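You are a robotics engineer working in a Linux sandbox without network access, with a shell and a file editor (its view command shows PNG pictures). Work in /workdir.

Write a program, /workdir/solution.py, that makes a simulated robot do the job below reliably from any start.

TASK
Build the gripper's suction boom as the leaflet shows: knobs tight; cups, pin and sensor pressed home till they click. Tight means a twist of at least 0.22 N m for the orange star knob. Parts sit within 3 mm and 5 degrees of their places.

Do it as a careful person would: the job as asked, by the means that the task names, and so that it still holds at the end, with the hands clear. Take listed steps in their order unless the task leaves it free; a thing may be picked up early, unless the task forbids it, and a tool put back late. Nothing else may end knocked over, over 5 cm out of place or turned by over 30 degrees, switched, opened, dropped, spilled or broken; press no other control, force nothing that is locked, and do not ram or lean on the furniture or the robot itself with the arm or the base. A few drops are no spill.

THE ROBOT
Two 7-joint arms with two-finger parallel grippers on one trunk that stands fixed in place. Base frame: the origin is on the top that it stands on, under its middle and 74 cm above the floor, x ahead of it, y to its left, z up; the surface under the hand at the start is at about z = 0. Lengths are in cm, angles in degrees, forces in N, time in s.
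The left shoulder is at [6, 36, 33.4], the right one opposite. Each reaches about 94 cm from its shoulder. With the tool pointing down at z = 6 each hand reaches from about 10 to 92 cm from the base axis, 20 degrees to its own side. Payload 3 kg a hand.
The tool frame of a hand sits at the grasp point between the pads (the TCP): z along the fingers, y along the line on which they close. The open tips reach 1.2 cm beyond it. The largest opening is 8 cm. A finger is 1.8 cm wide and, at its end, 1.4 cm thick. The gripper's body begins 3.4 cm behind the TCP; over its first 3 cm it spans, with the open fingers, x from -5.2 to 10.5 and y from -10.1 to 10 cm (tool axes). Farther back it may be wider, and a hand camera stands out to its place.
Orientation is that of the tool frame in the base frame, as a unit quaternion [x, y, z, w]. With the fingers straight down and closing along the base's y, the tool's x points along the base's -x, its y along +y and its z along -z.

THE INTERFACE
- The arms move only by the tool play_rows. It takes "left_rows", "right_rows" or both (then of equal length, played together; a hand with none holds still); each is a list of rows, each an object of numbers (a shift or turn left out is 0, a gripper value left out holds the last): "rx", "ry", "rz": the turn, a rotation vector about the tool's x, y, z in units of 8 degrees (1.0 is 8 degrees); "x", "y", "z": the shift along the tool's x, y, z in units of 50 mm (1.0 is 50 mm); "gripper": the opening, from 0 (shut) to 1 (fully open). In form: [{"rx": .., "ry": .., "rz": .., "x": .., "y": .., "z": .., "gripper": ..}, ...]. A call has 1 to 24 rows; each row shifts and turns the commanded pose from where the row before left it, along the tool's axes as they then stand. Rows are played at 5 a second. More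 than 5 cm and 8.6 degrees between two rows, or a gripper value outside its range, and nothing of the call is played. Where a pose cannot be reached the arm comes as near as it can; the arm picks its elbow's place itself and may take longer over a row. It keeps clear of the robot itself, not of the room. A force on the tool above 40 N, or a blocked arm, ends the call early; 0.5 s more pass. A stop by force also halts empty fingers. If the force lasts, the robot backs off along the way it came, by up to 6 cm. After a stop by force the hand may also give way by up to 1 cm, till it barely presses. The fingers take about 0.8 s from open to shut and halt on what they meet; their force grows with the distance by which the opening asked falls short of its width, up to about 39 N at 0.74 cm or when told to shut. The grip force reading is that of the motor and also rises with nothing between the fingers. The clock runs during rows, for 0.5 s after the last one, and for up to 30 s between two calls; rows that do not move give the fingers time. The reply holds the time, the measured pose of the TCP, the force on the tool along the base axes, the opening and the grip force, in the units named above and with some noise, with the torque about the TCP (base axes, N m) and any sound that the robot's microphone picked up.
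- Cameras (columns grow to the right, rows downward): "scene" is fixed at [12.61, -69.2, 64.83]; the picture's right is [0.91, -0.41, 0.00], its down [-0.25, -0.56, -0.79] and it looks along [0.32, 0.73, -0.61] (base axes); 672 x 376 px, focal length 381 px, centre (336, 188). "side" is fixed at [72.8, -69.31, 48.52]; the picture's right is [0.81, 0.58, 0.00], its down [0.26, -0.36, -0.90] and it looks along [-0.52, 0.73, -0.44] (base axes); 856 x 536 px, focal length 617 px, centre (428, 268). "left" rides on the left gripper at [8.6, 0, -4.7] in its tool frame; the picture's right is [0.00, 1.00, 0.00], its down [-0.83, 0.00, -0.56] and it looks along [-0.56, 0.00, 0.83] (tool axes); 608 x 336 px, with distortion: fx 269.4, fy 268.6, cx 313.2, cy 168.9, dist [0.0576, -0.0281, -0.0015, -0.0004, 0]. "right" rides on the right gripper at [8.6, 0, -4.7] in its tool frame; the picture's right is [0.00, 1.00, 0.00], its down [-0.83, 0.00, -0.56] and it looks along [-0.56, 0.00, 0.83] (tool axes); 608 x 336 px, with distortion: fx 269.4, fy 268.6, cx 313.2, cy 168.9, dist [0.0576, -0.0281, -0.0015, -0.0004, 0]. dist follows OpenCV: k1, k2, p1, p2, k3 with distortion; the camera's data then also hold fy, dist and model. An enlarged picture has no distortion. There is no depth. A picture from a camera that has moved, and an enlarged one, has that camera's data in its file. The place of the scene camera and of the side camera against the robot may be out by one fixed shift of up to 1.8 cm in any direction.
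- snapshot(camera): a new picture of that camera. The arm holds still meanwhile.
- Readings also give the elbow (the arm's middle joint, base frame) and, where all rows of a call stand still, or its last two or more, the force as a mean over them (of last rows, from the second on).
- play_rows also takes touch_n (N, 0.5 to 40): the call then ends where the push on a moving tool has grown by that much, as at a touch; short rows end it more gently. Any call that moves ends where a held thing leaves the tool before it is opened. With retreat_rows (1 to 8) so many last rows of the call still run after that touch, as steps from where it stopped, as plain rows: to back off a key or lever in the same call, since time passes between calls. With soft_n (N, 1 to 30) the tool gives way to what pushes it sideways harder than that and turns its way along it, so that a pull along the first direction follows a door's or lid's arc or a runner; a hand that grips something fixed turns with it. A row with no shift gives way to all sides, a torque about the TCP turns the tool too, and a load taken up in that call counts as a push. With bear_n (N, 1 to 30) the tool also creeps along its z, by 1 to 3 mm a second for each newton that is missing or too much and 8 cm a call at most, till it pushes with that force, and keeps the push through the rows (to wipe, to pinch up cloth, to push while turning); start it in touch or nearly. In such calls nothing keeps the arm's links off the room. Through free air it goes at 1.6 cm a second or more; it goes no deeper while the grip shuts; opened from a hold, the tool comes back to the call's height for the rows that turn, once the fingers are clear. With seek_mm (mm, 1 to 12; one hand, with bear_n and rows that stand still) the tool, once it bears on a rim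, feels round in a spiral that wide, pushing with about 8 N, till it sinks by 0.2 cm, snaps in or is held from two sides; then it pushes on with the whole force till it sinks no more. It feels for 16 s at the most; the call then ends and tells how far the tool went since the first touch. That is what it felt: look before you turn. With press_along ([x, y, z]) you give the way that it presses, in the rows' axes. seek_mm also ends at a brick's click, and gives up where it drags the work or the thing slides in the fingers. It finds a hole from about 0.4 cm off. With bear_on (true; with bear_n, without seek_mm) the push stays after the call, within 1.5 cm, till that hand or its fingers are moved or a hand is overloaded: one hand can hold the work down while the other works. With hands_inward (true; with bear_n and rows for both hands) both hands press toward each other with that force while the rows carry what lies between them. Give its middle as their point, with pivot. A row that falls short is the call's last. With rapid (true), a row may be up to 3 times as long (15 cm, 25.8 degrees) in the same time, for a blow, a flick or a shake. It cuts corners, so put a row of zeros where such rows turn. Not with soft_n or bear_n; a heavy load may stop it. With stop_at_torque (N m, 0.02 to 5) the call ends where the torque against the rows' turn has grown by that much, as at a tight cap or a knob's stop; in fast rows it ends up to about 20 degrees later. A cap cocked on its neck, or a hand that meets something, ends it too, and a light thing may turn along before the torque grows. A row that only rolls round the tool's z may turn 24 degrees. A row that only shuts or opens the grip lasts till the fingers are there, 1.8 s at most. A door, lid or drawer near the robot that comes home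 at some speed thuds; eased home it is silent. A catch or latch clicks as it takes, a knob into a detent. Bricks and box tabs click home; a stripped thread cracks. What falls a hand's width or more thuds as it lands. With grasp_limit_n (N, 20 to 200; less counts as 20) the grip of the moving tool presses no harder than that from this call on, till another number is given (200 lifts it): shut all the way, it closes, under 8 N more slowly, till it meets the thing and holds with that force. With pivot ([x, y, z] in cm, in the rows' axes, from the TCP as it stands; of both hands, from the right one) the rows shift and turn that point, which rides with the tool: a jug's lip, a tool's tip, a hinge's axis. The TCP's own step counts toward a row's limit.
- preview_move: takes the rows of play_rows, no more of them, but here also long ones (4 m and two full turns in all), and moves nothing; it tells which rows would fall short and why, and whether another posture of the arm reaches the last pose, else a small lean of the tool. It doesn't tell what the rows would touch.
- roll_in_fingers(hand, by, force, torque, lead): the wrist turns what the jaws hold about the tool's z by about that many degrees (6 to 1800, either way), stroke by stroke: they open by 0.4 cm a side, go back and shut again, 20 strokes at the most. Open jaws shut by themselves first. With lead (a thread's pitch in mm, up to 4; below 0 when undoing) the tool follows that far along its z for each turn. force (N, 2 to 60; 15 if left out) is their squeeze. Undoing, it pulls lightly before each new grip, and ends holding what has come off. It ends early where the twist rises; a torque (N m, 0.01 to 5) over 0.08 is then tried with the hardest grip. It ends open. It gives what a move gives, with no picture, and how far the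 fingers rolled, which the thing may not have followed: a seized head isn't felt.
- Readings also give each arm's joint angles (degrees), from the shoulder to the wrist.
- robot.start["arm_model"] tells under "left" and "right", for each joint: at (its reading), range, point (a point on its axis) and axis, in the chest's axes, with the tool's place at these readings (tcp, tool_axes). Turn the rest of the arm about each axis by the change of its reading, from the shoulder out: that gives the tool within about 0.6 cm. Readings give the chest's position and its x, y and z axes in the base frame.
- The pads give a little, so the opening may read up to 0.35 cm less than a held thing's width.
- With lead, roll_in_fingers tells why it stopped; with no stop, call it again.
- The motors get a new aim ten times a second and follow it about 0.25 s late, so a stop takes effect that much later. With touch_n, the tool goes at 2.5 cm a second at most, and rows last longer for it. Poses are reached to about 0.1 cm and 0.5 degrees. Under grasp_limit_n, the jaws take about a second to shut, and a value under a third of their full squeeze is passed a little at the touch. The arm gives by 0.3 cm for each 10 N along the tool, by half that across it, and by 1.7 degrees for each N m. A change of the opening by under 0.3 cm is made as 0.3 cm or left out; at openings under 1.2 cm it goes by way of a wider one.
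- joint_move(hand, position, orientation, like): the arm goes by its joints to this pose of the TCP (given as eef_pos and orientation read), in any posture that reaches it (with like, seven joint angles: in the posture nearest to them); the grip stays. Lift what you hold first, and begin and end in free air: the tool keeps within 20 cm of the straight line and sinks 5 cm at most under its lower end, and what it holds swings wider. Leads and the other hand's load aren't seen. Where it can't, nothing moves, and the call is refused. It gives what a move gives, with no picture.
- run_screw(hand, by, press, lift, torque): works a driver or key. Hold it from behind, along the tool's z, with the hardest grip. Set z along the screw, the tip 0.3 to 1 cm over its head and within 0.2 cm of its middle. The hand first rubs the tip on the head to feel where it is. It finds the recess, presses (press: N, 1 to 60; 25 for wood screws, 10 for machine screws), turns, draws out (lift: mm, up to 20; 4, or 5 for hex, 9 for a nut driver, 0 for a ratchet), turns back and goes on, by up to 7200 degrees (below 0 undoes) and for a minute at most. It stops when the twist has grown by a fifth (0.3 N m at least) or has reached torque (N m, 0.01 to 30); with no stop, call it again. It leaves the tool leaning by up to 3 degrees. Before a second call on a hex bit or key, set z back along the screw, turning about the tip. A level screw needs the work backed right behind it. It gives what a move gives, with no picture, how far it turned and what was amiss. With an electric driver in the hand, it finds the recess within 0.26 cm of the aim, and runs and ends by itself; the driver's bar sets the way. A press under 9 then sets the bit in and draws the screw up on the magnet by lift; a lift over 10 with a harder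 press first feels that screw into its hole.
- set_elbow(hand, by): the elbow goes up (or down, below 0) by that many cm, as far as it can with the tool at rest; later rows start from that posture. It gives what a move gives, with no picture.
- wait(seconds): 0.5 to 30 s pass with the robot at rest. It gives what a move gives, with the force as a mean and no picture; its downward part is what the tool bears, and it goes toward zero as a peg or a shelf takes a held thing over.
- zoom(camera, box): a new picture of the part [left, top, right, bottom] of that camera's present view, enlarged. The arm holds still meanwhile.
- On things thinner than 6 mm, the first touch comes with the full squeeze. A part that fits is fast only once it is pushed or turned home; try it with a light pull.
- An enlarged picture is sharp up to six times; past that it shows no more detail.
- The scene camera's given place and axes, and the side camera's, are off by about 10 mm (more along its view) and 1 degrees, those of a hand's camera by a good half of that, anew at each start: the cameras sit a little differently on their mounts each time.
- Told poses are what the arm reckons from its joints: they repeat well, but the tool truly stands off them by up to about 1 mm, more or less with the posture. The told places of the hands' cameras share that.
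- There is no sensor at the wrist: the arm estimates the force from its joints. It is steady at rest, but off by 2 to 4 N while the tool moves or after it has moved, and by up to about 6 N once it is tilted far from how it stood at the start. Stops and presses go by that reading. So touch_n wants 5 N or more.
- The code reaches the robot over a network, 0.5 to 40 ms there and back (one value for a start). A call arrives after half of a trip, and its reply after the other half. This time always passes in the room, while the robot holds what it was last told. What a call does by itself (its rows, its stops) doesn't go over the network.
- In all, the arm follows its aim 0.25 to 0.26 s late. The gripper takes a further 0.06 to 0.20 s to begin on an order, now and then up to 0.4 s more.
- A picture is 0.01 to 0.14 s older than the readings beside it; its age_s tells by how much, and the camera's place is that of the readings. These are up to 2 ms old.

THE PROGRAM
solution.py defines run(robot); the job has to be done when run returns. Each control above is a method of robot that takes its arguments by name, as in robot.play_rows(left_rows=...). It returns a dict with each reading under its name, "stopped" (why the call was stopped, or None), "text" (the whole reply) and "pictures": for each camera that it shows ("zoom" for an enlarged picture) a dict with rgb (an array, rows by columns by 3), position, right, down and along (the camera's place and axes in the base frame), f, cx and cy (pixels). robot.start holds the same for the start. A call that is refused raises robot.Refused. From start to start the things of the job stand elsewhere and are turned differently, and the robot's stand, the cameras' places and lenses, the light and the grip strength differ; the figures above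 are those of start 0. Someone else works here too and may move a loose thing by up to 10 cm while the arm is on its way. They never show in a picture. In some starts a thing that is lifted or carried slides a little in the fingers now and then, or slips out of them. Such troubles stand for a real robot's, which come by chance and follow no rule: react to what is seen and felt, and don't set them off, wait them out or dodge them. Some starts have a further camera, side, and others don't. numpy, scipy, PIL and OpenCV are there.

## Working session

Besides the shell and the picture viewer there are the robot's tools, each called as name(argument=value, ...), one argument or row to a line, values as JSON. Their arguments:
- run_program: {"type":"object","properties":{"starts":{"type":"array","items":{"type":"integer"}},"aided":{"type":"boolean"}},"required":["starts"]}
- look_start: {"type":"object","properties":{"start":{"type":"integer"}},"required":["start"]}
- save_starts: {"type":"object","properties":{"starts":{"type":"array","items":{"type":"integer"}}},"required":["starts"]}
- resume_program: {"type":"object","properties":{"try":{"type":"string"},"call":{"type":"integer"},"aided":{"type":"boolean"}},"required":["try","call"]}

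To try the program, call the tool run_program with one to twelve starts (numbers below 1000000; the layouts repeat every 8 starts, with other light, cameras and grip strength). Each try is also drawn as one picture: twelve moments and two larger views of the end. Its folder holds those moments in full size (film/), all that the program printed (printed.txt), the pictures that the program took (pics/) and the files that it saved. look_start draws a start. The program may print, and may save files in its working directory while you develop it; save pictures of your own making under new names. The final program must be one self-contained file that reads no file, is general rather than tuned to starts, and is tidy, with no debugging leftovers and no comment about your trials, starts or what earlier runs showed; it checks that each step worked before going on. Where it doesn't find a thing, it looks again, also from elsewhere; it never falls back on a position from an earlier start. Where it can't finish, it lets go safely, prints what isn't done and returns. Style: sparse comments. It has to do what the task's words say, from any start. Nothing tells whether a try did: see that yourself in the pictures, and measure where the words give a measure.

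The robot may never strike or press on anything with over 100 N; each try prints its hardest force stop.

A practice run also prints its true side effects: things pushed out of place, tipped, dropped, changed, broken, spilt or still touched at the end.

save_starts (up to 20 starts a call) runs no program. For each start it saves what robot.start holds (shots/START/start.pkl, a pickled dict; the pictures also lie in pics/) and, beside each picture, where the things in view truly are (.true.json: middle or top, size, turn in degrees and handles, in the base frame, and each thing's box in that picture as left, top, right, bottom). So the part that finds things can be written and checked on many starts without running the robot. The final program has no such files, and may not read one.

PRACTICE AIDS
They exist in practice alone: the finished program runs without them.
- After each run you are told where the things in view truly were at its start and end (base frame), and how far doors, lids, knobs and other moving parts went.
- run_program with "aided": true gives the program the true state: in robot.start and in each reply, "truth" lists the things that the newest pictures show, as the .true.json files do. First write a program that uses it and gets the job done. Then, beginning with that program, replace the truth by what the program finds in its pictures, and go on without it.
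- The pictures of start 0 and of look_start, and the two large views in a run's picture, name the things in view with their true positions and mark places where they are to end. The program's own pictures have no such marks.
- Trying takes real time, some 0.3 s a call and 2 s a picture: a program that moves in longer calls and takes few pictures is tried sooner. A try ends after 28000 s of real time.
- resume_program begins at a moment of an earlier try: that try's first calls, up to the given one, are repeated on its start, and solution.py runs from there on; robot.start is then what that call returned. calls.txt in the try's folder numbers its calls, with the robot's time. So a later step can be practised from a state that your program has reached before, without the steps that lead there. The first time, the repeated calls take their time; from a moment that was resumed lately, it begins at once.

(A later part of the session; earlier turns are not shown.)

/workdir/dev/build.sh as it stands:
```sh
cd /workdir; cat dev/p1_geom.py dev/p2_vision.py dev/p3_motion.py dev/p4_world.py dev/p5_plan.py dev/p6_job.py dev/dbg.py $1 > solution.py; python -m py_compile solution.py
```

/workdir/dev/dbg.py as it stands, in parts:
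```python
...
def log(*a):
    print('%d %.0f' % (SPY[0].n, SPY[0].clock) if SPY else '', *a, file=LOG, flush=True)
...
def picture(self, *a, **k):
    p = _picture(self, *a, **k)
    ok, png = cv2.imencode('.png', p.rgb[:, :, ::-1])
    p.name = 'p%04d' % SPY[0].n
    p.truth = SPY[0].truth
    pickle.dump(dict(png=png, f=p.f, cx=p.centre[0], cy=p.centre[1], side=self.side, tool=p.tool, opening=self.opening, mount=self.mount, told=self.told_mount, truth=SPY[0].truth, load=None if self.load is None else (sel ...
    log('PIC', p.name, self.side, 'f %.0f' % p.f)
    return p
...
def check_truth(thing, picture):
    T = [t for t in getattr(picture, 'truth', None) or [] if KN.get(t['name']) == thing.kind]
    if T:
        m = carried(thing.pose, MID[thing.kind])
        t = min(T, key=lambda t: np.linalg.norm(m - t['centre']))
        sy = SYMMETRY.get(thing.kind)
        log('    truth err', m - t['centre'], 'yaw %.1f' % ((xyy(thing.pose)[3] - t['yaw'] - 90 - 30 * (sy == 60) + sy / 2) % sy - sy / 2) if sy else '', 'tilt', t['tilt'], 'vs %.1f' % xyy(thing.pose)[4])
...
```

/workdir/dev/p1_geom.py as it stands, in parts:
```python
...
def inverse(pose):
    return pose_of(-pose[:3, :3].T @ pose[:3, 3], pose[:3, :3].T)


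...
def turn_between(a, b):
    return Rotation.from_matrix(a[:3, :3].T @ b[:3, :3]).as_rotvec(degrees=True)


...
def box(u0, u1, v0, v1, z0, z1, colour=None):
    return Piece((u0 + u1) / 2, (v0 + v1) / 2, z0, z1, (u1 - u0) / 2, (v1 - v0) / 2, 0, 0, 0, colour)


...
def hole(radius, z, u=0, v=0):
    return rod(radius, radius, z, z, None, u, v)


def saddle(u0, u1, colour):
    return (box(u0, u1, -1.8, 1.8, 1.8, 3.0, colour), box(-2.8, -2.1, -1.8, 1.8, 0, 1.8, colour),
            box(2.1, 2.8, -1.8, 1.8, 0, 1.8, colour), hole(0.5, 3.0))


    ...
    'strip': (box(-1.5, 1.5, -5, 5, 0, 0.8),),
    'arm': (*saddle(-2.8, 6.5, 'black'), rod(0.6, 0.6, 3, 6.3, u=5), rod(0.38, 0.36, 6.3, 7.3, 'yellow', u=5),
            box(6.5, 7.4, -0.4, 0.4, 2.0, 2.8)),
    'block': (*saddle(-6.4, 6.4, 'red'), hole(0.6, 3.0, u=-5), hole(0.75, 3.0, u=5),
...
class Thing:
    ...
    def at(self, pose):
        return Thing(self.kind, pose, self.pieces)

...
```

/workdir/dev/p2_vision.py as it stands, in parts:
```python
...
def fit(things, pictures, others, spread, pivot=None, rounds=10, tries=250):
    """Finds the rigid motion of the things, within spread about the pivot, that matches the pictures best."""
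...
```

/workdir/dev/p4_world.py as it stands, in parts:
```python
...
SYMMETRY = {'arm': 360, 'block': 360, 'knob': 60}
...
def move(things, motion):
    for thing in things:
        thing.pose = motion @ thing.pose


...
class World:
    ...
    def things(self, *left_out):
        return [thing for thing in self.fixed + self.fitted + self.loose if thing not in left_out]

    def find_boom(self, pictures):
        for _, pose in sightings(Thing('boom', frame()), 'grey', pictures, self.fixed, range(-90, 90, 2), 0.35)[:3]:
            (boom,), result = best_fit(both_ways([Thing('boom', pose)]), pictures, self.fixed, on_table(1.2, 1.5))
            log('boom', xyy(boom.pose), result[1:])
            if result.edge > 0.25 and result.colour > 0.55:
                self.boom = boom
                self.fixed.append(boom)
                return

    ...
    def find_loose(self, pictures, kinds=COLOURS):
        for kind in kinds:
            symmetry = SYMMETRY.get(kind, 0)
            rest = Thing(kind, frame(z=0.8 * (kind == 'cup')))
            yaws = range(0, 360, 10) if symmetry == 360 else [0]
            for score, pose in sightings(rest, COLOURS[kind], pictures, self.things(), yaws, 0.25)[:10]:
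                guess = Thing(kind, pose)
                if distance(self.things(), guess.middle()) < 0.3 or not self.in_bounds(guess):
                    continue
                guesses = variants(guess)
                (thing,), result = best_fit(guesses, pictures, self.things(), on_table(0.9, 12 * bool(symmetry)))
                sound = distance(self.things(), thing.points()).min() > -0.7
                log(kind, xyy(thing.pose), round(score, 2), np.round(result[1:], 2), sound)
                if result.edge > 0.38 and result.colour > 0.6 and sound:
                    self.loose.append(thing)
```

```bash
cd /workdir; cat dev/p6_job.py
```

```text
# ---------------------------------------------------------------- the job

SURVEY = ((28, 42, -34), (42, 42, -25), (44, 8, -20), (28, 8, -34))
# Views of the boom for the calibration: distance, turn of the hand against its heading, and its tilt.
SIGHTS = ((30, 0, -34), (18, 0, -34), (22, 0, -5), (20, -60, -20), (26, -110, -34), (18, -150, -15), (20, 70, -25))
Seat = namedtuple('Seat', 'kind host offset name')


class Job:
    def __init__(self, robot):
        self.hands = [Hand(robot, 'left'), Hand(robot, 'right')]
        self.world = World(self.hands)
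        self.busy = list(self.hands)
        self.measured = {}

    # moving about

    def travel(self, hand, goal, opening=None):
        self.clear_for(hand)
        poses = route(hand, goal, self.world.things(), max(opening or 0, hand.opening))
        if poses is None:
            raise Trouble(f'no free way for the {hand.side} hand')
        self.drive(hand, poses, step=3.0 if hand.load else 4.0, opening=opening, rest=2)

    def drive(self, hand, poses, **options):
        start = hand.aim
        try:
            hand.go(poses, **options)
        finally:
            if hand.load:
                hand.load.pose = hand.aim @ inverse(start) @ hand.load.pose

    def clear_for(self, hand):
        for other in self.busy:
            if other is not hand:
                self.park(other)
        self.busy = [hand]

    def park(self, hand):
        goal = hand.from_polar(40, 15 * hand.outward, 36)
        poses = route(hand, goal, self.world.things(), hand.opening)
        self.drive(hand, poses or [shifted(hand.aim, z=max(0, 32 - hand.aim[2, 3])), goal], step=4.0)

    def look_down(self, hand, point, near=None):
        """Brings the camera over the point."""
        self.clear_for(hand)
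        near = hand.aim if near is None else near
        options = []
        for span in (21, 27, 34):
            for tilt in (-34, -20, -5):
                for yaw in range(0, 360, 15):
                    pose = hand.viewing(point, span, yaw, tilt)
                    turn = abs(hand.polar(pose)[3] - hand.polar(near)[3])
                    options.append((hand.strain(pose) + (span - 21) / 6 + (tilt + 34) / 10 + turn / 100, pose))
        tries = 0
        for cost, pose in sorted(options, key=lambda option: option[0]):
            if cost < math.inf and tries < 8 and room([pose], hand.opening, self.world.things(), 3) > 2:
                tries += 1
                try:
                    return self.travel(hand, pose)
                except Trouble:
                    continue
        raise Trouble(f'the {hand.side} hand finds no place to look from')

    # finding things

    def overview(self, shift=0.0):
        pictures = []
        for hand in self.hands:
            for x, y, tilt in SURVEY:
                self.travel(hand, hand.viewing((x + shift, (y + 2 * shift) * hand.outward, 0), 44, 5 * shift, tilt), FULL_OPENING)
                pictures.append(hand.picture())
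        return pictures

    def calibrate(self, hand, pictures):
        boom = self.world.boom
        pictures = [picture for picture in pictures if picture.hand is hand]
        calibrate(hand, pictures, boom)
        middle = carried(boom.pose, (0, 0, 7))
        heading = hand.polar(frame(*middle) @ DOWN)[1]
        for span, turn, tilt in SIGHTS:
            try:
                self.travel(hand, hand.viewing(middle, span, heading + turn * hand.outward, tilt))
            except Trouble:
                continue
            pictures.append(hand.picture([Thing('boom', boom.pose, (box(-2, 2, -9, 9, 7, 7),))]))
        count, error = calibrate(hand, pictures, boom)
        log('CAL', hand.side, count, error, (inverse(hand.told_mount) @ hand.mount)[:3, 3], turn_between(hand.told_mount, hand.mount), xyy(boom.pose))
        if count < 25 or error > 0.08:
            raise Trouble(f'the {hand.side} camera could not be calibrated')

    def survey(self):
        world, pictures = self.world, []
        for shift in (0, -4, 4):
            pictures += self.overview(shift)
            if not world.boom:
                world.find_boom(pictures)
            if world.boom and not world.leaflet:
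                world.find_leaflet(pictures)
            if world.leaflet:
                break
        else:
            raise Trouble('the boom or the leaflet was not found')
        for hand in reversed(self.hands):
            self.calibrate(hand, pictures)
        world.find_rack(pictures)
        world.find_loose(pictures)
        world.fixed += [Thing('strip', shifted(cup.pose, z=-0.8)) for cup in world.loose if cup.kind == 'cup']
        self.search()

    def missing(self):
        return [kind for kind, count in COUNTS.items() if self.world.count(kind) < count]

    def search(self):
        """Looks over the table until every part is accounted for."""
        for shift in (0, -4, 4):
            if not self.missing():
                return
            pictures = self.overview(shift)
            if not self.world.rack:
                self.world.find_rack(pictures)
            for picture in pictures:
                self.world.forget_gone(picture)
            self.world.find_loose(pictures)

    def examine(self, hand, thing, near=None):
        """Measures the thing's pose from above."""
        world = self.world
        self.look_down(hand, carried(thing.pose, (thing.pieces[0].u, 0, thing.pieces[0].z1)), near)
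        if thing in world.loose:
            known = len(world.loose)
            picture = hand.picture()
            world.forget_gone(picture)
            if len(world.loose) < known:
                world.find_loose([picture], [kind for kind in self.missing() if kind in COLOURS])
                if thing not in world.loose or self.missing():
                    raise Trouble('something has been moved')
        picture = hand.picture([thing])
        guesses = variants(thing) if thing in world.loose else [[thing.at(thing.pose)]]
        (found,), result = best_fit(guesses, [picture], world.things(thing), on_table(0.4, 6 * (thing.kind in SYMMETRY)))
        log('EXAMINE', thing.kind, xyy(thing.pose), '->', xyy(found.pose), np.round(result[1:], 2))
        check_truth(found, picture)
        if result.edge < 0.35 or result.colour < 0.5:
            (world.loose if thing in world.loose else world.fitted).remove(thing)
            raise Trouble(f'the {thing.kind} is not where it was')
        thing.pose = found.pose
        return picture

    def measure(self, hand, seat):
        """Measures the seat with the hand that is to work there."""
        if self.measured.get(seat.host) == (hand, seat.name):
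            return
        if seat.host is self.world.boom:
            boom = seat.host
            stud = carried(boom.pose @ seat.offset, (0, 0, 1.8))
            self.look_down(hand, stud)
            v = seat.offset[1, 3]
            picture = hand.picture([Thing('boom', boom.pose, (box(-2, 2, v - 6, v + 6, 7, 7),))])
            result = fit([boom], [picture], self.world.things(boom), on_table(0.1, 0))
            log('BOOM', xyy(boom.pose), result.motion[:3, 3], np.round(result[1:], 2))
            if result.edge > 0.35:
                move([boom], result.motion)
        else:
            self.examine(hand, seat.host)
        self.measured[seat.host] = (hand, seat.name)

    # choosing what to do

    def first_reachable(self, candidates, mounting):
        for _, plan in zip(range(25), candidates):
            hand = plan.hand
            self.clear_for(hand)
            pose = plan.part.pose @ held_at(plan.grasp)
            above = shifted(pose, *plan.way * APPROACH)
            down = place_poses(plan.part.kind, plan.grasp, plan.seat, mounting)
            if hand.reaches([*hand.arc(hand.aim, above)[::-2][::-1], pose, above, *hand.arc(above, down[0])[::-2][::-1], *down[2:]]):
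                return plan
        return None

    def mounting_plans(self, part, seat, hands, things):
        goal = seat.host.pose @ seat.offset
        return plans(hands, part, things, lambda hand, grasp: place_cost(hand, part.kind, grasp, goal, things, True), True)

    def staging_plans(self, part, seat, hands, later):
        """Ways to move the part to a free spot from which it can be mounted."""
        boom, things = self.world.boom, self.world.things(part)
        spots = []
        for u in range(-18, 21, 2):
            for v in range(-26, 41, 2):
                spot = boom.pose @ frame(u, v)
                reach = 1 + np.abs(part.at(frame()).points()[:, :2]).max()
                column = carried(spot, [(0, 0, z) for z in (1, 4, 7, 10)])
                free = distance(things + later, column, 20).min() - reach
                if free > 1.5 and gap(spot, part.pose) > 2:
                    spots.append((gap(spot, part.pose) / 15 + 0.5 * max(0, 5 - free), spot))
        good = []
        for cost, spot in sorted(spots, key=lambda item: item[0])[:60]:
            if all(gap(spot, other) > 5 for _, other in good) and len(good) < 4:
                good.append((cost, spot))

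        @lru_cache(None)
        def onward(index, turn):
            moved = part.at(good[index][1] @ frame(yaw=turn))
            return min((plan.cost for _, plan in zip(range(1), self.mounting_plans(moved, seat, self.hands, later))), default=math.inf)

        def placing(hand, grasp):
            best = (math.inf, None)
            for index, (cost, spot) in enumerate(good):
                turns = range(0, 360, 30)
                for turn in turns:
                    turned = spot @ frame(yaw=turn)
                    poses = place_poses(part.kind, grasp, turned, False)
                    total = cost + max(map(hand.strain, poses))
                    if total < best[0]:
                        total += onward(index, turn if SYMMETRY.get(part.kind) == 360 else 0)
                    if total < best[0]:
                        total += crowding(room(poses, wide(part.kind, grasp), things))
                    if total < best[0]:
                        best = (total, turned)
            return best

        return plans(hands, part, things, placing, False)

    def choose(self, seat):
        """The best plan to mount a part on the seat, or else to bring one to a better spot."""
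        parts = [thing for thing in self.world.loose if thing.kind == seat.kind]
        if not parts:
            raise Trouble(f'no {seat.kind} was found')
        for mounting in (True, False):
            offers = []
            for part in parts:
                things = self.world.things(part)
                found = (self.mounting_plans(part, seat, self.hands, things) if mounting
                         else self.staging_plans(part, seat, self.hands, things))
                offers += [plan for _, plan in zip(range(12), found)]
            plan = self.first_reachable(sorted(offers, key=lambda plan: plan.cost), mounting)
            if plan:
                return plan, mounting
        raise Trouble(f'no way to take a {seat.kind}')

    # handling parts

    def take(self, plan, replan, mounting):
        hand, part, world = plan.hand, plan.part, self.world
        above = self.examine(hand, part, part.pose @ held_at(plan.grasp))
        plan = self.first_reachable(replan(), mounting)
        if plan is None:
            raise Trouble(f'no way to take the {part.kind}')
        log('PLAN', part.kind, hand.side, 'mount' if mounting else 'stage', round(plan.cost, 2), plan.grasp, plan.way, xyy(plan.seat))
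        self.travel(hand, shifted(part.pose @ held_at(plan.grasp), *plan.way * APPROACH), wide(part.kind, plan.grasp))
        close = hand.picture([part])
        last = fit([part], [close], world.things(part), on_table(0.15, 2 * (part.kind in SYMMETRY)))
        log('LAST', last.motion[:2, 3] + (last.motion[:2, :2] - np.eye(2)) @ part.pose[:2, 3], np.round(last[1:], 2))
        check_truth(part.at(last.motion @ part.pose), close)
        if last.length > 3 and (last.edge < 0.3 or last.colour < 0.45):
            raise Trouble(f'the {part.kind} has been moved')
        move([part], fit([part], [above, close], world.things(part), on_table(0.1, 1 * (part.kind in SYMMETRY))).motion)
        start, pose = hand.aim, part.pose @ held_at(plan.grasp)
        hand.go([shifted(pose, *plan.way * APPROACH)], rest=0)
        blocked = hand.feel(pose, 0.5, 8)
        if not blocked:
            hand.play([hand.aim], rest=1)
            hand.grip(0, grasp_limit_n=200)
        if blocked or abs(hand.opening - plan.grasp.width) > 0.4:
            hand.grip(wide(part.kind, plan.grasp))
            hand.go([start], step=1.0)
            raise Trouble(f'the {part.kind} was not gripped')
        world.loose.remove(part)
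        hand.load = part
        part.pose = hand.aim @ inverse(hand.pose) @ part.pose
        self.drive(hand, [shifted(hand.aim, *plan.way * 1.5)], step=0.4, rest=0)
        self.drive(hand, [shifted(hand.aim, *plan.way * (APPROACH - 1.5))], step=1.5)
        return plan

    def check_hold(self, plan):
        """Measures how the part sits in the fingers now."""
        hand, part, grasp = plan.hand, plan.part, plan.grasp
        if hand.opening < grasp.width - 0.5:
            raise Trouble(f'the {part.kind} has slipped out of the fingers')
        seen = part.at(hand.pose @ inverse(hand.aim) @ part.pose)
        picture = hand.picture([seen], 1.5)
        seen = part.at(picture.tool @ inverse(hand.aim) @ part.pose)
        pivot = picture.tool @ DOWN @ frame(pitch=grasp.tilt)
        result = fit([seen], [picture], self.world.things(), (0.2, 0.04, 0.25, 0.5, 3, 3 if part.kind == 'arm' else 0.5 * (part.kind in SYMMETRY)), pivot, 14, 350)
        change = inverse(pivot) @ result.motion @ pivot
        log('HOLD', part.kind, change[:3, 3], turn_between(np.eye(4), change), np.round(result[1:], 2))
        check_truth(seen, picture)
        check_truth(seen.at(result.motion @ seen.pose), picture)
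        if result.edge > 0.3:
            part.pose = hand.aim @ inverse(picture.tool) @ result.motion @ seen.pose

    def tool_for(self, hand, seat, height):
        """The tool pose that puts the load that high over the seat."""
        return shifted(seat, z=height) @ inverse(hand.load.pose) @ hand.aim

    def lower(self, hand, seat, height, force=6.0, step=0.12):
        """Lowers the load until it meets something, and gives its height over the seat."""
        hold = inverse(hand.aim) @ hand.load.pose
        hand.feel(self.tool_for(hand, seat, height), step, force)
        hand.load.pose = hand.aim @ hold
        return (hand.pose @ hold)[2, 3] - seat[2, 3]

    def let_go(self, plan, where, rise):
        hand, part = plan.hand, plan.part
        hand.grip(wide(part.kind, plan.grasp))
        hand.load = None
        where.append(part)
        hand.go([shifted(hand.aim, z=rise)], step=1.2)

    def set_down(self, plan):
        hand = plan.hand
        self.travel(hand, self.tool_for(hand, plan.seat, 3.0))
        self.check_hold(plan)
        self.drive(hand, [self.tool_for(hand, plan.seat, 1.0)], step=1.0)
        self.lower(hand, plan.seat, -0.6)
        plan.part.pose = plan.seat
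        self.let_go(plan, self.world.loose, 5.0)

    def insert(self, plan):
        """Brings the part down to where it stops on its seat."""
        hand, kind, seat = plan.hand, plan.part.kind, plan.seat
        clear, stop = ENTRY[kind]
        self.travel(hand, self.tool_for(hand, seat, HOVER[kind]))
        for attempt in range(9):
            if attempt % 3 == 0:
                self.drive(hand, [self.tool_for(hand, seat, HOVER[kind])], step=1.0, rest=2)
                self.check_hold(plan)
            angle = 2.4 * attempt
            aim = shifted(seat, *np.array([math.cos(angle), math.sin(angle)]) * 0.09 * math.sqrt(attempt))
            self.drive(hand, [self.tool_for(hand, aim, clear + 0.6)], step=0.8)
            height = self.lower(hand, aim, stop - 0.7)
            log('HEIGHT', kind, attempt, round(height, 2))
            if height < stop + 0.4:
                return height
            self.drive(hand, [shifted(hand.aim, z=clear + 0.6 - height)], step=0.5, rest=0)
        raise Trouble(f'the {kind} does not go onto its seat')

    def press_home(self, plan):
        hand = plan.hand
        start = hand.aim
        for depth in np.arange(0.3, 2.8, 0.3):
            hand.play(between(hand.aim, shifted(start, z=-depth), 0.1), rest=0)
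            if 'heard' in hand.reply or hand.reply['stopped']:
                break
        clicked = 'heard' in hand.reply
        hand.play(between(hand.aim, start, 0.4), rest=1)
        if not clicked:
            raise Trouble(f'the {plan.part.kind} did not click')

    def screw_down(self, plan):
        hand, grasp = plan.hand, plan.grasp
        top = hand.aim
        feed = 0.125 / 360
        turned = 0
        for _ in range(16):
            start = shifted(top, z=-feed * turned)
            if turned:
                hand.grip(3.9)
                hand.play([start @ frame(yaw=yaw) for yaw in np.linspace(STROKE, 0, STROKE // 20 + 1)[1:]])
            hand.grip(0, grasp_limit_n=24)
            snug = hand.opening
            for first in range(0, STROKE, 45):
                hand.play([shifted(start, z=-feed * yaw) @ frame(yaw=yaw) for yaw in (first + 15, first + 30, first + 45)], rest=0)
                turned += 45
                if hand.opening > snug + 0.08 and turned > 720:
                    log('TIGHT', turned, hand.opening - snug)
                    return
        raise Trouble('the knob did not come tight')

    def mount(self, plan):
        kind = plan.part.kind
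        self.insert(plan)
        if kind == 'knob':
            self.screw_down(plan)
        elif kind in ('cup', 'sensor', 'pin'):
            self.press_home(plan)
        plan.part.pose = plan.seat
        self.let_go(plan, self.world.fitted, 5.0)

    def install(self, seat, later=None):
        for _ in range(8):
            try:
                self.search()
                plan, mounting = self.choose(seat)
                hand, part = plan.hand, plan.part
                if mounting:
                    self.measure(hand, seat)
                    self.mount(self.take(plan, lambda: self.mounting_plans(part, seat, [hand], self.world.things(part)), True))
                    return part
                self.set_down(self.take(plan, lambda: self.staging_plans(part, seat, [hand], self.world.things(part)), False))
            except Trouble as trouble:
                log('TROUBLE', trouble)
                if any(hand.load for hand in self.hands):
                    raise
        raise Trouble(f'{seat.name} could not be mounted')

    def make_room(self, saddles):
        """Moves those knobs and springs aside that the arms and the block would shut in."""
        world = self.world
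        coming = [Thing(seat.kind, seat.host.pose @ seat.offset) for seat in saddles]
        for part in [thing for thing in world.loose if thing.kind in ('knob', 'spring')]:
            later = [thing for thing in world.things(part) if thing.kind not in ('arm', 'block')] + coming
            seat = Seat(part.kind, coming[2], frame(5 * (part.kind == 'spring'), 0, 3), '')
            if part in world.loose and next(self.mounting_plans(part, seat, self.hands, later), Plan(9, *[None] * 5)).cost > 4:
                plan = self.first_reachable(self.staging_plans(part, seat, self.hands, later), False)
                try:
                    if plan:
                        self.set_down(self.take(plan, lambda: self.staging_plans(part, seat, [plan.hand], later), False))
                except Trouble as trouble:
                    log('TROUBLE', trouble)

    def build(self):
        self.survey()
        boom = self.world.boom
        saddles = [Seat(kind, boom, frame(0, v, 5.2, yaw), f'the {kind} on stud {number}')
                   for number, v, kind, yaw in zip((1, 2, 3, 4), STUDS, ('arm', 'block', 'arm', 'arm'), (0, 0, 180, 0))]
        self.make_room(saddles)
        arms = [self.install(saddles[k]) for k in (0, 2, 3)]
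        block = self.install(saddles[1])
        for number, host in enumerate((arms[0], block, *arms[1:]), 1):
            self.install(Seat('knob', host, frame(0, 0, 3), f'the knob on stud {number}'))
        for number, arm in enumerate(arms, 1):
            self.install(Seat('spring', arm, frame(5, 0, 3), f'the spring on stem {number}'))
        for number, arm in enumerate(arms, 1):
            self.install(Seat('cup', arm, frame(5, 0, 6.4), f'the cup on stem {number}'))
        self.install(Seat('sensor', block, frame(5, 0, 1.9), 'the sensor'))
        self.install(Seat('pin', block, frame(-5, 0, 1.9), 'the pin'))
        for hand in self.hands:
            self.park(hand)
```

```bash
cd /workdir; cat dev/t_common.py dev/t2.py dev/t4.py; cat runs/014_start0/log.txt | grep -v '^[0-9]* [0-9]*    [lr] ' | head -150
```

```text
import sys,pickle,glob,json,time
exec(open('dev/p1_geom.py').read()); exec(open('dev/p2_vision.py').read())
sys.path.insert(0,'dev')
from mont import mont
np.set_printoptions(precision=3,suppress=True,linewidth=170)
CAM_AX = np.array([[0, 1., 0], [-0.8266, 0, -0.5627], [-0.5627, 0, 0.8266]]).T
U,_,V=np.linalg.svd(CAM_AX); MOUNT=pose_of([8.58,0,-4.72],U@V)
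class H:
    def __init__(s,m): s.mount=m
X=np.load('tmp/D0.npy'); H0={'left':H(MOUNT@twist(X[:6])),'right':H(MOUNT@twist(X[6:12]))}
def old(f,hand=None):
    p=pickle.load(open(f,'rb')); h=p['hand']
    C=np.c_[p['right'],p['down'],p['along']]; U,_,V=np.linalg.svd(C); C=U@V
    return Picture(p,hand or H0[h],pose_of(p['last'][h+'_eef_pos'],C@MOUNT[:3,:3].T),p['last'][h+'_opening'])
def draw(pic,things,others=(),z=2,col=(255,0,255),im=None):
    if im is None: im=cv2.resize((255*(pic.rgb[:,:,::-1]/255.)**.75).astype(np.uint8),None,fx=z,fy=z,interpolation=cv2.INTER_CUBIC)
    for th in things:
        t=Template(pic,[th],[o for o in [*things,*others] if o is not th])
        for u in pic.project(t.edges): cv2.circle(im,tuple(int(x) for x in ((u+.5)*z-.5)*16),20,col,-1,cv2.LINE_AA,4)
    return im
def xyy(T): return np.r_[T[:3,3],np.degrees(np.arctan2(T[1,0],T[0,0]))]
def load(f,hand=None):
    d=pickle.load(open(f,'rb')); d['rgb']=cv2.imdecode(d['png'],1)[:,:,::-1].copy()
    p=Picture(d,hand or H(d['mount']),d['tool'],d['opening']); p.d=d; p.name=f; p.truth=d['truth']; return p
def bgr(p): return p.rgb[:,:,::-1].copy()
exec(open('dev/p3_motion.py').read()); exec(open('dev/p4_world.py').read())
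VERB=[1]
def log(*a):
    if VERB[0]: print(*a)
KN={'black cup arm':'arm','yellow stem spring':'spring','red locator block':'block','blue bellows cup':'cup','tall locating pin':'pin','orange-tipped sensor':'sensor','orange star knob':'knob'}
def true_things(pics):
    T={}
    for p in pics:
        for t in p.truth:
            k=KN.get(t['name'])
            if not k: continue
            x,y,_=t['centre']; yaw=t['yaw']+90
            P=frame(x,y,t['foot_top_z'][0],yaw+(30 if k=='knob' else 0))@frame(-2.3 if k=='arm' else 0)
            T[(k,round(x),round(y))]=Thing(k,P)
    return list(T.values())
exec(open('dev/t_common.py').read())
VERB[0]=int(sys.argv[1]); ims=[]
for s in sys.argv[2:]:
    t0=time.time()
    pics=[load(f) for f in sorted(glob.glob(f'runs/013_start{s}/p0*.pkl'))]
    hs={k:H([p for p in pics if p.d['side']==k][0].d['mount']) for k in('left','right')}
    hs['left'].shoulder=np.array([6,36,33.4]); hs['right'].shoulder=np.array([6,-36,33.4])
    for p in pics: p.hand=hs[p.d['side']]
    W=World(hs.values()); W.find_boom(pics[3::4]); t1=time.time()
    for k,h in hs.items():
        m=h.mount; r=calibrate(h,[p for p in pics if p.hand is h],W.boom); log(k,r,(inverse(m)@h.mount)[:3,3],turn_between(m,h.mount),xyy(W.boom.pose))
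    W.find_leaflet(pics); t2=time.time(); W.find_loose(pics); t3=time.time(); W.find_rack(pics)
    TT=true_things(pics); out=[]
    for th in W.loose:
        c=min((t for t in TT if t.kind==th.kind),key=lambda t:gap(t.pose,th.pose)); sy=SYMMETRY.get(th.kind,1)
        out.append('%s %.2f/%.0f'%(th.kind[:3],gap(c.pose,th.pose),(xyy(th.pose)[3]-xyy(c.pose)[3]+sy/2)%sy-sy/2))
    print(s,[W.count(k) for k in COUNTS],*out,np.round([t1-t0,t2-t1,t3-t2,time.time()-t3],1))
    ims.append(draw(pics[2],W.things()[3:],z=1))
mont(ims,'tmp/a.png',3,530,True)
exec(open('dev/t_common.py').read())
import re
MID = {'arm': (2.3, 0, 3.65), 'block': (0, 0, 1.5), 'knob': (0, 0, 1.2), 'spring': (0, 0, 1.65), 'cup': (0, 0, 2.05), 'pin': (0, 0, 5.05), 'sensor': (0, 0, 4.05)}
for f in sorted(sum([glob.glob(f'runs/{r}/p0*.pkl') for r in sys.argv[1:]],[])):
    p=load(f)
    if p.d['load'] is None: continue
    k,T=p.d['load']; th=Thing(k,T); pivot=pose_of(p.tool[:3,3],p.tool[:3,:3])@DOWN
    r=fit([th],[p],[],(0.2, 0.04, 0.25, 0.5, 3, 3*(k=='arm')),pivot,14,350); ch=inverse(pivot)@r.motion@pivot
    m=carried(r.motion@T,MID[k]); t=min((t for t in p.truth if KN.get(t['name'])==k),key=lambda t:np.linalg.norm(m-t['centre']))
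    print(f[5:],k,ch[:3,3],turn_between(np.eye(4),ch),np.round(r[1:3],2),'0:%.2f'%Template(p,[th],[]).match(np.eye(4)[None],1)[0][0],'err',m-t['centre'],t['tilt'],round(lean(r.motion@T),1))
5 6 PIC p0005 left f 270
8 7 PIC p0008 left f 270
11 11 PIC p0011 left f 270
14 12 PIC p0014 left f 270
19 18 PIC p0019 right f 270
22 20 PIC p0022 right f 270
25 23 PIC p0025 right f 270
28 24 PIC p0028 right f 270
28 24 boom [29.95  2.6   0.   -0.38  0.  ] (0.39401145998395387, 0.7569069183443572, 1216.3200000000002)
28 24 leaflet [53.68 -0.97  0.3   0.3  30.  ] (0.6926685892369436, 0.9740415414714295, 191.36)
31 33 PIC p0031 right f 517
34 35 PIC p0034 right f 312
37 36 PIC p0037 right f 418
40 40 PIC p0040 right f 345
43 43 PIC p0043 right f 766
46 45 PIC p0046 right f 448
50 54 PIC p0050 right f 591
50 54 CAL right 74 0.0133724042276966 [0.33 0.22 1.49] [ 0.01 -0.   -0.07] [29.99  2.99  0.   -0.03  0.  ]
56 66 PIC p0056 left f 529
59 67 PIC p0059 left f 320
62 69 PIC p0062 left f 428
65 72 PIC p0065 left f 340
68 77 PIC p0068 left f 481
72 86 PIC p0072 left f 591
72 86 CAL left 67 0.01799626850279145 [-0.37  0.01 -1.27] [0.08 0.17 0.2 ] [30.04  3.    0.    0.04  0.  ]
72 86 rack [ 28.95 -37.     0.    -0.23   0.  ] (0.5582087165803106, 0.950338728204458, 438.36)
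72 86 block [ 25.92 -28.26   0.    -0.53   0.  ] 0.85 [  0.69   0.8  276.37] True
72 86 cup [ 42.97 -19.     0.8    0.     0.  ] 0.94 [ 0.7   0.99 91.44] True
72 86 cup [ 42.99 -26.99   0.8    0.     0.  ] 0.93 [ 0.72  0.99 93.06] True
72 86 cup [ 42.97 -34.98   0.8    0.     0.  ] 0.92 [ 0.7   0.99 86.58] True
72 86 knob [45.74 20.87  0.   -7.77  0.  ] 0.96 [ 0.74  0.96 50.4 ] True
72 86 knob [38.94 16.39  0.   30.38  0.  ] 0.92 [ 0.75  0.95 49.95] True
72 86 knob [38.14 -1.1   0.   -9.18  0.  ] 0.91 [ 0.78  0.97 48.75] True
72 86 knob [47.    9.37  0.    7.92  0.  ] 0.91 [ 0.75  0.95 49.8 ] True
72 86 spring [41.35 29.74  0.    0.    0.  ] 0.68 [ 0.75  0.65 66.45] True
72 86 spring [44.63 39.71  0.    0.    0.  ] 0.64 [ 0.74  0.67 66.45] True
72 86 spring [40.65 36.28  0.    0.    0.  ] 0.59 [ 0.75  0.6  66.45] True
72 86 arm [27.65 38.2   0.    2.52  0.  ] 0.85 [  0.56   0.78 250.38] True
72 86 arm [38.44 49.31  0.   31.02  0.  ] 0.82 [  0.57   0.64 251.16] True
72 86 arm [27.3  30.41  0.    1.89  0.  ] 0.79 [  0.52   0.74 233.74] True
72 86 arm [ 42.94 -26.64   0.   -90.45   0.  ] 0.42 [  0.33   0.55 196.3 ] True
72 86 arm [ 42.9  -22.92   0.    89.12   0.  ] 0.41 [  0.33   0.54 196.82] True
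72 86 arm [ 42.9  -22.92   0.    89.08   0.  ] 0.4 [  0.33   0.54 197.34] True
76 117 PIC p0076 left f 270
77 117 PIC p0077 left f 1278
77 117 EXAMINE knob [38.94 16.39  0.   30.38  0.  ] -> [38.95 16.37  0.   30.37  0.  ] [ 0.78  1.   10.95]
77 117     truth err [ 0.05 -0.03  0.  ] yaw 0.4 tilt 0 vs 0.0
78 117 PLAN knob left stage 3.97 Grasp(u=0, z=2.3, width=2.97, spin=300, tilt=-24, final=False) [0. 0. 1.] [50.03 29.02  0.    0.04  0.  ]
81 124 PIC p0081 left f 1000
81 124 LAST [-0.03  0.02] [ 0.73  1.   15.45]
81 124     truth err [ 0.02 -0.02  0.  ] yaw 0.2 tilt 0 vs 0.0
90 135 PIC p0090 left f 668
90 135 HOLD knob [ 0.02  0.03 -0.1 ] [-0.03 -0.31 -0.06] [ 0.67  1.   14.55]
90 135     truth err [ 0.02 -0.03  0.01] yaw 0.1 tilt 0 vs 0.1
90 135     truth err [ 0.06 -0.04 -0.09] yaw 0.0 tilt 0 vs 0.4
101 161 PIC p0101 right f 270
102 161 PIC p0102 right f 1296
102 161 EXAMINE knob [38.14 -1.1   0.   -9.18  0.  ] -> [38.1  -1.1   0.   -9.54  0.  ] [ 0.8   1.   10.95]
102 161     truth err [-0.  0.  0.] yaw 0.5 tilt 0 vs 0.0
103 161 PLAN knob right stage 2.31 Grasp(u=0, z=2.3, width=2.97, spin=180, tilt=12, final=False) [0. 0. 1.] [ 42.05  -0.99   0.   -29.96   0.  ]
106 168 PIC p0106 right f 748
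106 168 LAST [ 0.06 -0.01] [ 0.66  1.   17.85]
106 168     truth err [ 0.06 -0.01  0.  ] yaw 0.4 tilt 0 vs 0.0
115 179 PIC p0115 right f 594
115 179 HOLD knob [ 0.08 -0.01 -0.02] [ 0.01 -2.94 -0.05] [ 0.58  0.92 14.25]
115 179     truth err [ 0.   -0.02 -0.01] yaw 0.0 tilt 0 vs 0.0
115 179     truth err [-0.11  0.06 -0.03] yaw -0.0 tilt 0 vs 2.9
126 199 PIC p0126 left f 611
126 199 BOOM [30.04  3.    0.    0.04  0.  ] [-0.01  0.02  0.  ] [  0.62   0.92 121.52]
129 204 PIC p0129 left f 270
130 204 PIC p0130 left f 575
130 204 EXAMINE arm [38.44 49.31  0.   31.02  0.  ] -> [38.4  49.27  0.   30.71  0.  ] [ 0.58  0.99 57.2 ]
130 204     truth err [ 0.08  0.05 -0.05] yaw 0.7 tilt 0 vs 0.0
131 204 PLAN arm left mount 0.54 Grasp(u=5, z=5.0, width=1.2, spin=0, tilt=0, final=True) [0. 0. 1.] [30.03 19.52  5.2   0.04  0.  ]
134 207 PIC p0134 left f 376
134 207 LAST [0.02 0.  ] [ 0.56  0.92 65.52]
134 207     truth err [ 0.1   0.05 -0.05] yaw 0.6 tilt 0 vs 0.0
144 221 PIC p0144 left f 270
144 221 HOLD arm [-0.23  0.01  0.29] [-0.07 -9.75  0.23] [ 0.59  0.98 52.52]
144 221     truth err [ 0.08 -0.02  0.05] yaw 0.2 tilt 0 vs 0.2
144 221     truth err [ 0.11 -0.03 -0.09] yaw 0.4 tilt 0 vs 9.8
146 226 HEIGHT arm 0 1.67
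149 230 HEIGHT arm 1 1.72
152 234 HEIGHT arm 2 1.67
155 237 PIC p0155 left f 285
155 237 HOLD arm [-0.04 -0.    0.04] [ 0.27 -0.56 -0.31] [ 0.56  0.99 52.  ]
155 237     truth err [ 0.03  0.02 -0.18] yaw 0.4 tilt 10 vs 0.2
155 237     truth err [ 0.    0.04 -0.16] yaw 0.0 tilt 10 vs 0.7
157 242 HEIGHT arm 3 1.72
160 246 HEIGHT arm 4 1.7
163 250 HEIGHT arm 5 1.69
166 253 PIC p0166 left f 286
166 253 HOLD arm [-0.04 -0.01  0.05] [-0.03 -0.46 -0.11] [ 0.58  0.98 52.  ]
166 253     truth err [ 0.04 -0.04 -0.17] yaw -0.1 tilt 10 vs 0.2
166 253     truth err [ 0.02 -0.04 -0.14] yaw -0.2 tilt 10 vs 0.6
168 257 HEIGHT arm 6 1.74
171 262 HEIGHT arm 7 1.74
174 266 HEIGHT arm 8 1.66
175 267 TROUBLE the arm does not go onto its seat
175 267 Traceback (most recent call last):
  File "solution.py", line 1446, in run
    job.build()
    ~~~~~~~~~^^
  File "solution.py", line 1375, in build
    arms = [self.install(saddles[k]) for k in (0, 2, 3)]
            ~~~~~~~~~~~~^^^^^^^^^^^^
  File "solution.py", line 1345, in install
    self.mount(self.take(plan, lambda: self.mounting_plans(part, seat, [hand], self.world.things(part)), True))
    ~~~~~~~~~~^^^^^^^^^^^^^^^^^^^^^^^^^^^^^^^^^^^^^^^^^^^^^^^^^^^^^^^^^^^^^^^^^^^^^^^^^^^^^^^^^^^^^^^^^^^^^^^^^
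  File "solution.py", line 1329, in mount
    self.insert(plan)
    ~~~~~~~~~~~^^^^^^
  File "solution.py", line 1293, in insert
    raise Trouble(f'the {kind} does not go onto its seat')
<run_path>.Trouble: the arm does not go onto its seat
```

```bash
cd /workdir; python - <<'E'
import re
s=open('dev/p1_geom.py').read()
s=s.replace("""    return (box(u0, u1, -1.8, 1.8, 1.8, 3.0, colour), box(-2.8, -2.1, -1.8, 1.8, 0, 1.8, colour),
            box(2.1, 2.8, -1.8, 1.8, 0, 1.8, colour), hole(0.5, 3.0))""","""    return (box(u0, u1, -1.8, 1.8, 1.8, 3.0, colour), box(-2.8, -2.1, -1.8, 1.8, 0, 1.8, colour),
            box(2.1, 2.8, -1.8, 1.8, 0, 1.8, colour), hole(0.52, 3.0))""")
s=s.replace("saddle(-2.8, 6.5, 'black')","saddle(-2.8, 6.55, 'black')").replace("box(6.5, 7.4, -0.4, 0.4, 2.0, 2.8)","box(6.55, 7.35, -0.45, 0.45, 2.0, 2.8)")
open('dev/p1_geom.py','w').write(s)
s=open('dev/p4_world.py').read()
s=s.replace("if result.edge > 0.25 and result.colour > 0.55:","if result.edge > 0.12 and result.colour > 0.55:").replace("if result.edge > 0.38 and result.colour > 0.6 and sound:","if result.edge > 0.25 and result.colour > 0.45 and sound:")
open('dev/p4_world.py','w').write(s)
E
python dev/t2.py 1 1 7 8 2>&1 | cut -c1-200
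```

```text
boom [25.012 17.905  0.     0.306] (0.33729803876977577, 0.776387008562894, 715.6800000000001)
left (49, 0.01618737438636112) [-0.089  0.158 -0.707] [-0.043 -0.328  0.047] [25.089 17.965  0.     0.018]
right (21, 0.014283962228501234) [ 0.028  0.095 -0.542] [-0.134 -0.265 -0.147] [25.274 17.892  0.     0.037]
leaflet [45.607 20.958  0.3    3.15 ] (0.6187044838443398, 0.962247182847932, 266.24)
block [ 24.297 -10.627   0.    -23.543] 0.81 [  0.44   0.8  243.89] True
cup [ 38.234 -12.063   0.8     0.   ] 0.93 [ 0.51  0.98 79.2 ] True
cup [ 38.314 -20.064   0.8     0.   ] 0.93 [ 0.49  0.98 88.02] True
cup [38.286 -4.135  0.8    0.   ] 0.89 [ 0.53  0.98 73.8 ] True
knob [29.243 15.067  0.    -6.571] 0.94 [ 0.47  0.98 50.25] True
knob [ 32.457  31.861   0.    -10.368] 0.92 [ 0.56  0.97 50.25] True
knob [39.199 33.256  0.    20.243] 0.91 [ 0.56  0.97 50.25] True
knob [32.557  5.752  0.    -0.519] 0.91 [ 0.58  0.97 48.15] True
spring [35.687 60.59   0.     0.   ] 0.94 [ 0.33  0.95 44.25] True
spring [35.261 40.367  0.     0.   ] 0.93 [ 0.33  0.95 65.1 ] True
spring [35.386 46.061  0.     0.   ] 0.88 [ 0.3   0.95 66.  ] True
arm [18.1   59.089  0.    28.889] 0.9 [  0.33   0.77 146.38] True
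arm [24.603 48.014  0.    11.046] 0.74 [  0.33   0.75 246.74] True
arm [  59.876    4.838    0.    -165.377] 0.73 [  0.14   0.05 153.66] True
arm [  57.603    4.268    0.    -165.269] 0.72 [  0.19   0.03 109.46] True
arm [ 9.84  51.624  0.    -8.037] 0.68 [  0.33   0.69 140.92] True
rack [ 24.318 -22.089   0.     -0.316] (0.3135250738677494, 0.8836931372310387, 388.96000000000004)
1 [3, 1, 4, 3, 3, 1, 1] blo 0.32/0 cup 0.24/0 cup 0.32/0 cup 0.32/0 kno 0.15/0 kno 0.07/-0 kno 0.11/0 kno 0.16/0 spr 0.14/0 spr 0.07/-0 spr 0.09/0 arm 0.15/-0 arm 0.08/0 arm 0.15/-0 sen 0.33/-0 pin 0.
boom [30.34   2.609  0.     0.508] (0.29923125183226584, 0.7681001208872534, 806.96)
left (38, 0.018400011885493932) [-0.07   0.064  0.74 ] [-0.129  0.437  0.568] [30.68   2.241  0.    -0.166]
right (32, 0.02456241920872417) [-0.04  -0.419 -0.107] [ 0.288 -0.031  0.464] [29.759  2.588  0.     0.016]
leaflet [55.07  14.642  0.3   -2.536] (0.5073932156794602, 0.974619594299131, 224.64000000000001)
block [ 28.286 -27.568   0.     21.937] 0.78 [  0.39   0.74 279.56] True
cup [ 42.715 -35.363   0.8     0.   ] 0.91 [ 0.52  0.98 92.7 ] True
cup [ 42.726 -19.468   0.8     0.   ] 0.89 [ 0.46  0.97 94.32] True
cup [ 42.745 -27.35    0.8     0.   ] 0.85 [ 0.48  0.95 95.58] True
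knob [36.569 -7.805  0.     4.162] 0.86 [ 0.42  0.89 48.45] True
knob [37.073  7.078  0.    23.01 ] 0.84 [ 0.42  0.89 48.9 ] True
knob [ 42.972  21.983   0.    -22.429] 0.82 [ 0.5   0.99 49.65] True
knob [34.404 13.521  0.    47.902] 0.75 [ 0.28  0.79 49.95] True
spring [50.507 35.195  0.     0.   ] 0.7 [ 0.38  0.96 66.6 ] True
spring [39.598 26.547  0.     0.   ] 0.67 [ 0.44  0.97 66.3 ] True
spring [47.934 29.658  0.     0.   ] 0.67 [ 0.39  0.97 66.6 ] True
arm [  67.026   -1.113    0.    -133.069] 0.79 [  0.09   0.35 187.46] True
arm [  68.063    0.102    0.    -133.002] 0.79 [  0.08   0.38 184.08] True
arm [20.177 29.241  0.    -0.24 ] 0.68 [  0.28   0.83 248.82] True
arm [65.957 61.229  0.    -2.014] 0.64 [ 0.11  0.65 62.14] True
arm [65.959 61.226  0.    -2.046] 0.64 [ 0.11  0.64 61.88] True
arm [23.595 38.361  0.    -2.442] 0.61 [  0.38   0.71 253.76] True
rack [ 28.772 -37.365   0.      0.142] (0.30244551653098944, 0.921344855723815, 437.06)
7 [2, 1, 4, 3, 3, 1, 1] blo 0.43/-0 cup 0.46/0 cup 0.54/0 cup 0.43/0 kno 0.47/0 kno 0.99/0 kno 1.05/-0 kno 1.05/-1 spr 1.14/-0 spr 1.10/-0 spr 1.12/0 arm 1.11/1 arm 1.17/1 sen 0.42/0 pin 0.44/0 [ 2.4 
boom [29.857  3.491  0.     0.162] (0.24803153590327887, 0.7589923529063954, 799.6800000000001)
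left (40, 0.026299891422304687) [ 0.067 -0.578 -0.493] [ 0.439 -0.646  0.04 ] [28.49   2.452  0.     0.033]
right (0, inf) [0. 0. 0.] [0. 0. 0.] [28.49   2.452  0.     0.033]
leaflet [51.835 -1.872  0.3    0.373] (0.47848137585740336, 0.8905254174647719, 217.36)
block [ 25.814 -27.821   0.     -0.259] 0.71 [  0.41   0.73 281.59] True
cup [ 42.895 -34.508   0.8     0.   ] 0.73 [ 0.49  0.98 93.24] True
cup [ 42.892 -26.516   0.8     0.   ] 0.73 [ 0.52  0.98 93.6 ] True
cup [ 42.899 -18.493   0.8     0.   ] 0.68 [ 0.51  0.98 93.06] True
knob [45.264  8.813  0.     8.201] 0.76 [ 0.4   0.75 49.5 ] True
knob [37.277 15.758  0.    30.369] 0.71 [ 0.41  0.77 49.8 ] True
knob [44.006 20.281  0.    51.158] 0.67 [ 0.5   0.97 50.1 ] True
knob [37.983 -0.62   0.    50.438] 0.65 [ 0.42  0.77 48.6 ] True
spring [42.986 39.2    0.     0.   ] 0.86 [ 0.35  0.96 66.3 ] True
spring [39.024 35.759  0.     0.   ] 0.71 [ 0.34  0.96 66.15] True
spring [39.719 29.24   0.     0.   ] 0.56 [ 0.34  0.96 66.6 ] True
arm [26.029 37.712  0.     2.128] 0.85 [  0.36   0.81 248.04] True
arm [36.712 48.707  0.    30.501] 0.85 [  0.36   0.65 236.86] True
arm [25.669 29.923  0.     1.579] 0.62 [  0.28   0.69 232.7 ] True
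arm [ 59.392  61.112   0.    152.081] 0.6 [ 0.08  0.76 77.48] True
arm [ 58.876  60.59   -0.    116.652] 0.6 [ 0.12  0.62 90.22] True
arm [ 58.895  60.618   0.    115.743] 0.59 [ 0.12  0.62 90.22] True
arm [  30.969  -36.455    0.    -179.615] 0.38 [  0.19   0.44 255.32] True
rack [ 28.891 -36.528   0.      0.174] (0.2971785991691705, 0.8937156649840027, 436.54)
8 [3, 1, 4, 3, 3, 1, 1] blo 0.51/1 cup 0.50/0 cup 0.50/0 cup 0.52/0 kno 1.83/0 kno 1.75/0 kno 1.80/-1 kno 0.49/0 spr 1.69/0 spr 1.64/-0 spr 1.65/0 arm 1.64/-1 arm 1.69/1 arm 1.71/-0 sen 0.49/0 pin 0.4
```

```bash
cd /workdir; python - <<'E'
s=open('dev/p6_job.py').read()
s=s.replace("if result.edge < 0.35 or result.colour < 0.5:","if result.edge < 0.15 or result.colour < 0.45:")
s=s.replace("if result.edge > 0.35:\n                move([boom]","if result.edge > 0.2:\n                move([boom]")
s=s.replace("(last.edge < 0.3 or last.colour < 0.45)","(last.edge < 0.13 or last.colour < 0.45)")
a=s.index("        result = fit([seen], [picture], self.world.things(), (0.2, 0.04")
b=s.index("    def tool_for")
s=s[:a]+'''        spin = 2 if part.kind == 'arm' else 0.3 * (part.kind in SYMMETRY)
        result = fit([seen], [picture], self.world.things(), (0, 0.04, 0, 0, 0, spin), pivot)
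        slid = fit([seen], [picture], self.world.things(), (0.2, 0.04, 0.25, 0.5, 3, spin), pivot, 14, 350)
        check_truth(seen, picture)
        for r in (result, slid):
            change = inverse(pivot) @ r.motion @ pivot
            log('HOLD', part.kind, change[:3, 3], turn_between(np.eye(4), change), np.round(r[1:], 2))
            check_truth(seen.at(r.motion @ seen.pose), picture)
        if slid.edge > 1.25 * result.edge + 0.02:
            result = slid
        if result.edge > 0.15:
            part.pose = hand.aim @ inverse(picture.tool) @ result.motion @ seen.pose

'''+s[b:]
open('dev/p6_job.py','w').write(s)
E
sh dev/build.sh; cat > dev/lg.sh <<'E'
# usage: lg.sh RUN  -> log without motion lines
grep -v '^[0-9]* [0-9]*    [lr] [0-9]' /workdir/runs/$1/log.txt | grep -v ' PIC ' | cut -c1-220
E
```

```text
(no output)
```

run_program(
  starts=[0],
  aided=true,
)

```text
start 0: the program ran to its end; ended at 834 s after 282 calls; force stops 0; side effects: none; picture: runs/015_start0/film.png
truly, at the start (base frame, cm): black cup arm middle [29.5, 30.5, 3.7], turned -88.0 degrees; yellow stem spring middle [41.3, 29.7, 1.7], turned -90.0 degrees; black cup arm middle [29.9, 38.3, 3.7], turned -87.0 degrees; yellow stem spring middle [40.6, 36.3, 1.7], turned -73.0 degrees; black cup arm middle [40.3, 50.4, 3.7], turned -60.0 degrees; yellow stem spring middle [44.6, 39.7, 1.7], turned -78.0 degrees; red locator block middle [26.0, -28.3, 1.5], turned -91.0 degrees; blue bellows cup middle [43.0, -19.0, 2.9], turned -90.0 degrees; blue bellows cup middle [43.0, -27.0, 2.9], turned -90.0 degrees; blue bellows cup middle [43.0, -35.0, 2.9], turned -90.0 degrees; tall locating pin middle [26.0, -37.0, 5.6], turned -90.0 degrees; orange-tipped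 sensor middle [32.0, -37.0, 4.6], turned -90.0 degrees; orange star knob middle [45.7, 20.9, 1.2], turned -68.0 degrees; orange star knob middle [38.1, -1.1, 1.2], turned -70.0 degrees; orange star knob middle [38.9, 16.4, 1.2], turned -90.0 degrees; orange star knob middle [47.0, 9.4, 1.2], turned -112.0 degrees
truly, at the end (base frame, cm): black cup arm middle [32.3, -13.5, 8.9], turned -90.0 degrees; yellow stem spring middle [41.3, 29.7, 1.7], turned -90.0 degrees; black cup arm middle [27.7, -2.5, 8.9], turned 90.0 degrees; yellow stem spring middle [40.6, 36.3, 1.7], turned -73.0 degrees; black cup arm middle [32.3, 19.5, 8.9], turned -90.0 degrees; yellow stem spring middle [44.6, 39.7, 1.7], turned -78.0 degrees; red locator block middle [26.0, -28.3, 1.5], turned -91.0 degrees; blue bellows cup middle [43.0, -19.0, 2.9], turned -90.0 degrees; blue bellows cup middle [43.0, -27.0, 2.9], turned -90.0 degrees; blue bellows cup middle [43.0, -35.0, 2.9], turned -90.0 degrees; tall locating pin middle [26.0, -37.0, 5.6], turned -90.0 degrees; orange-tipped sensor middle [32.0, -37.0, 4.6], turned -90.0 degrees; orange star knob middle [45.7, 20.9, 1.2], turned -68.0 degrees; orange star knob middle [42.3, -3.1, 1.2], turned -90.0 degrees; orange star knob middle [41.5, 6.8, 1.2], turned -89.0 degrees; orange star knob middle [47.0, 9.4, 1.2], turned -112.0 degrees
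failed: Trouble('the block on stud 2 could not be mounted')
```

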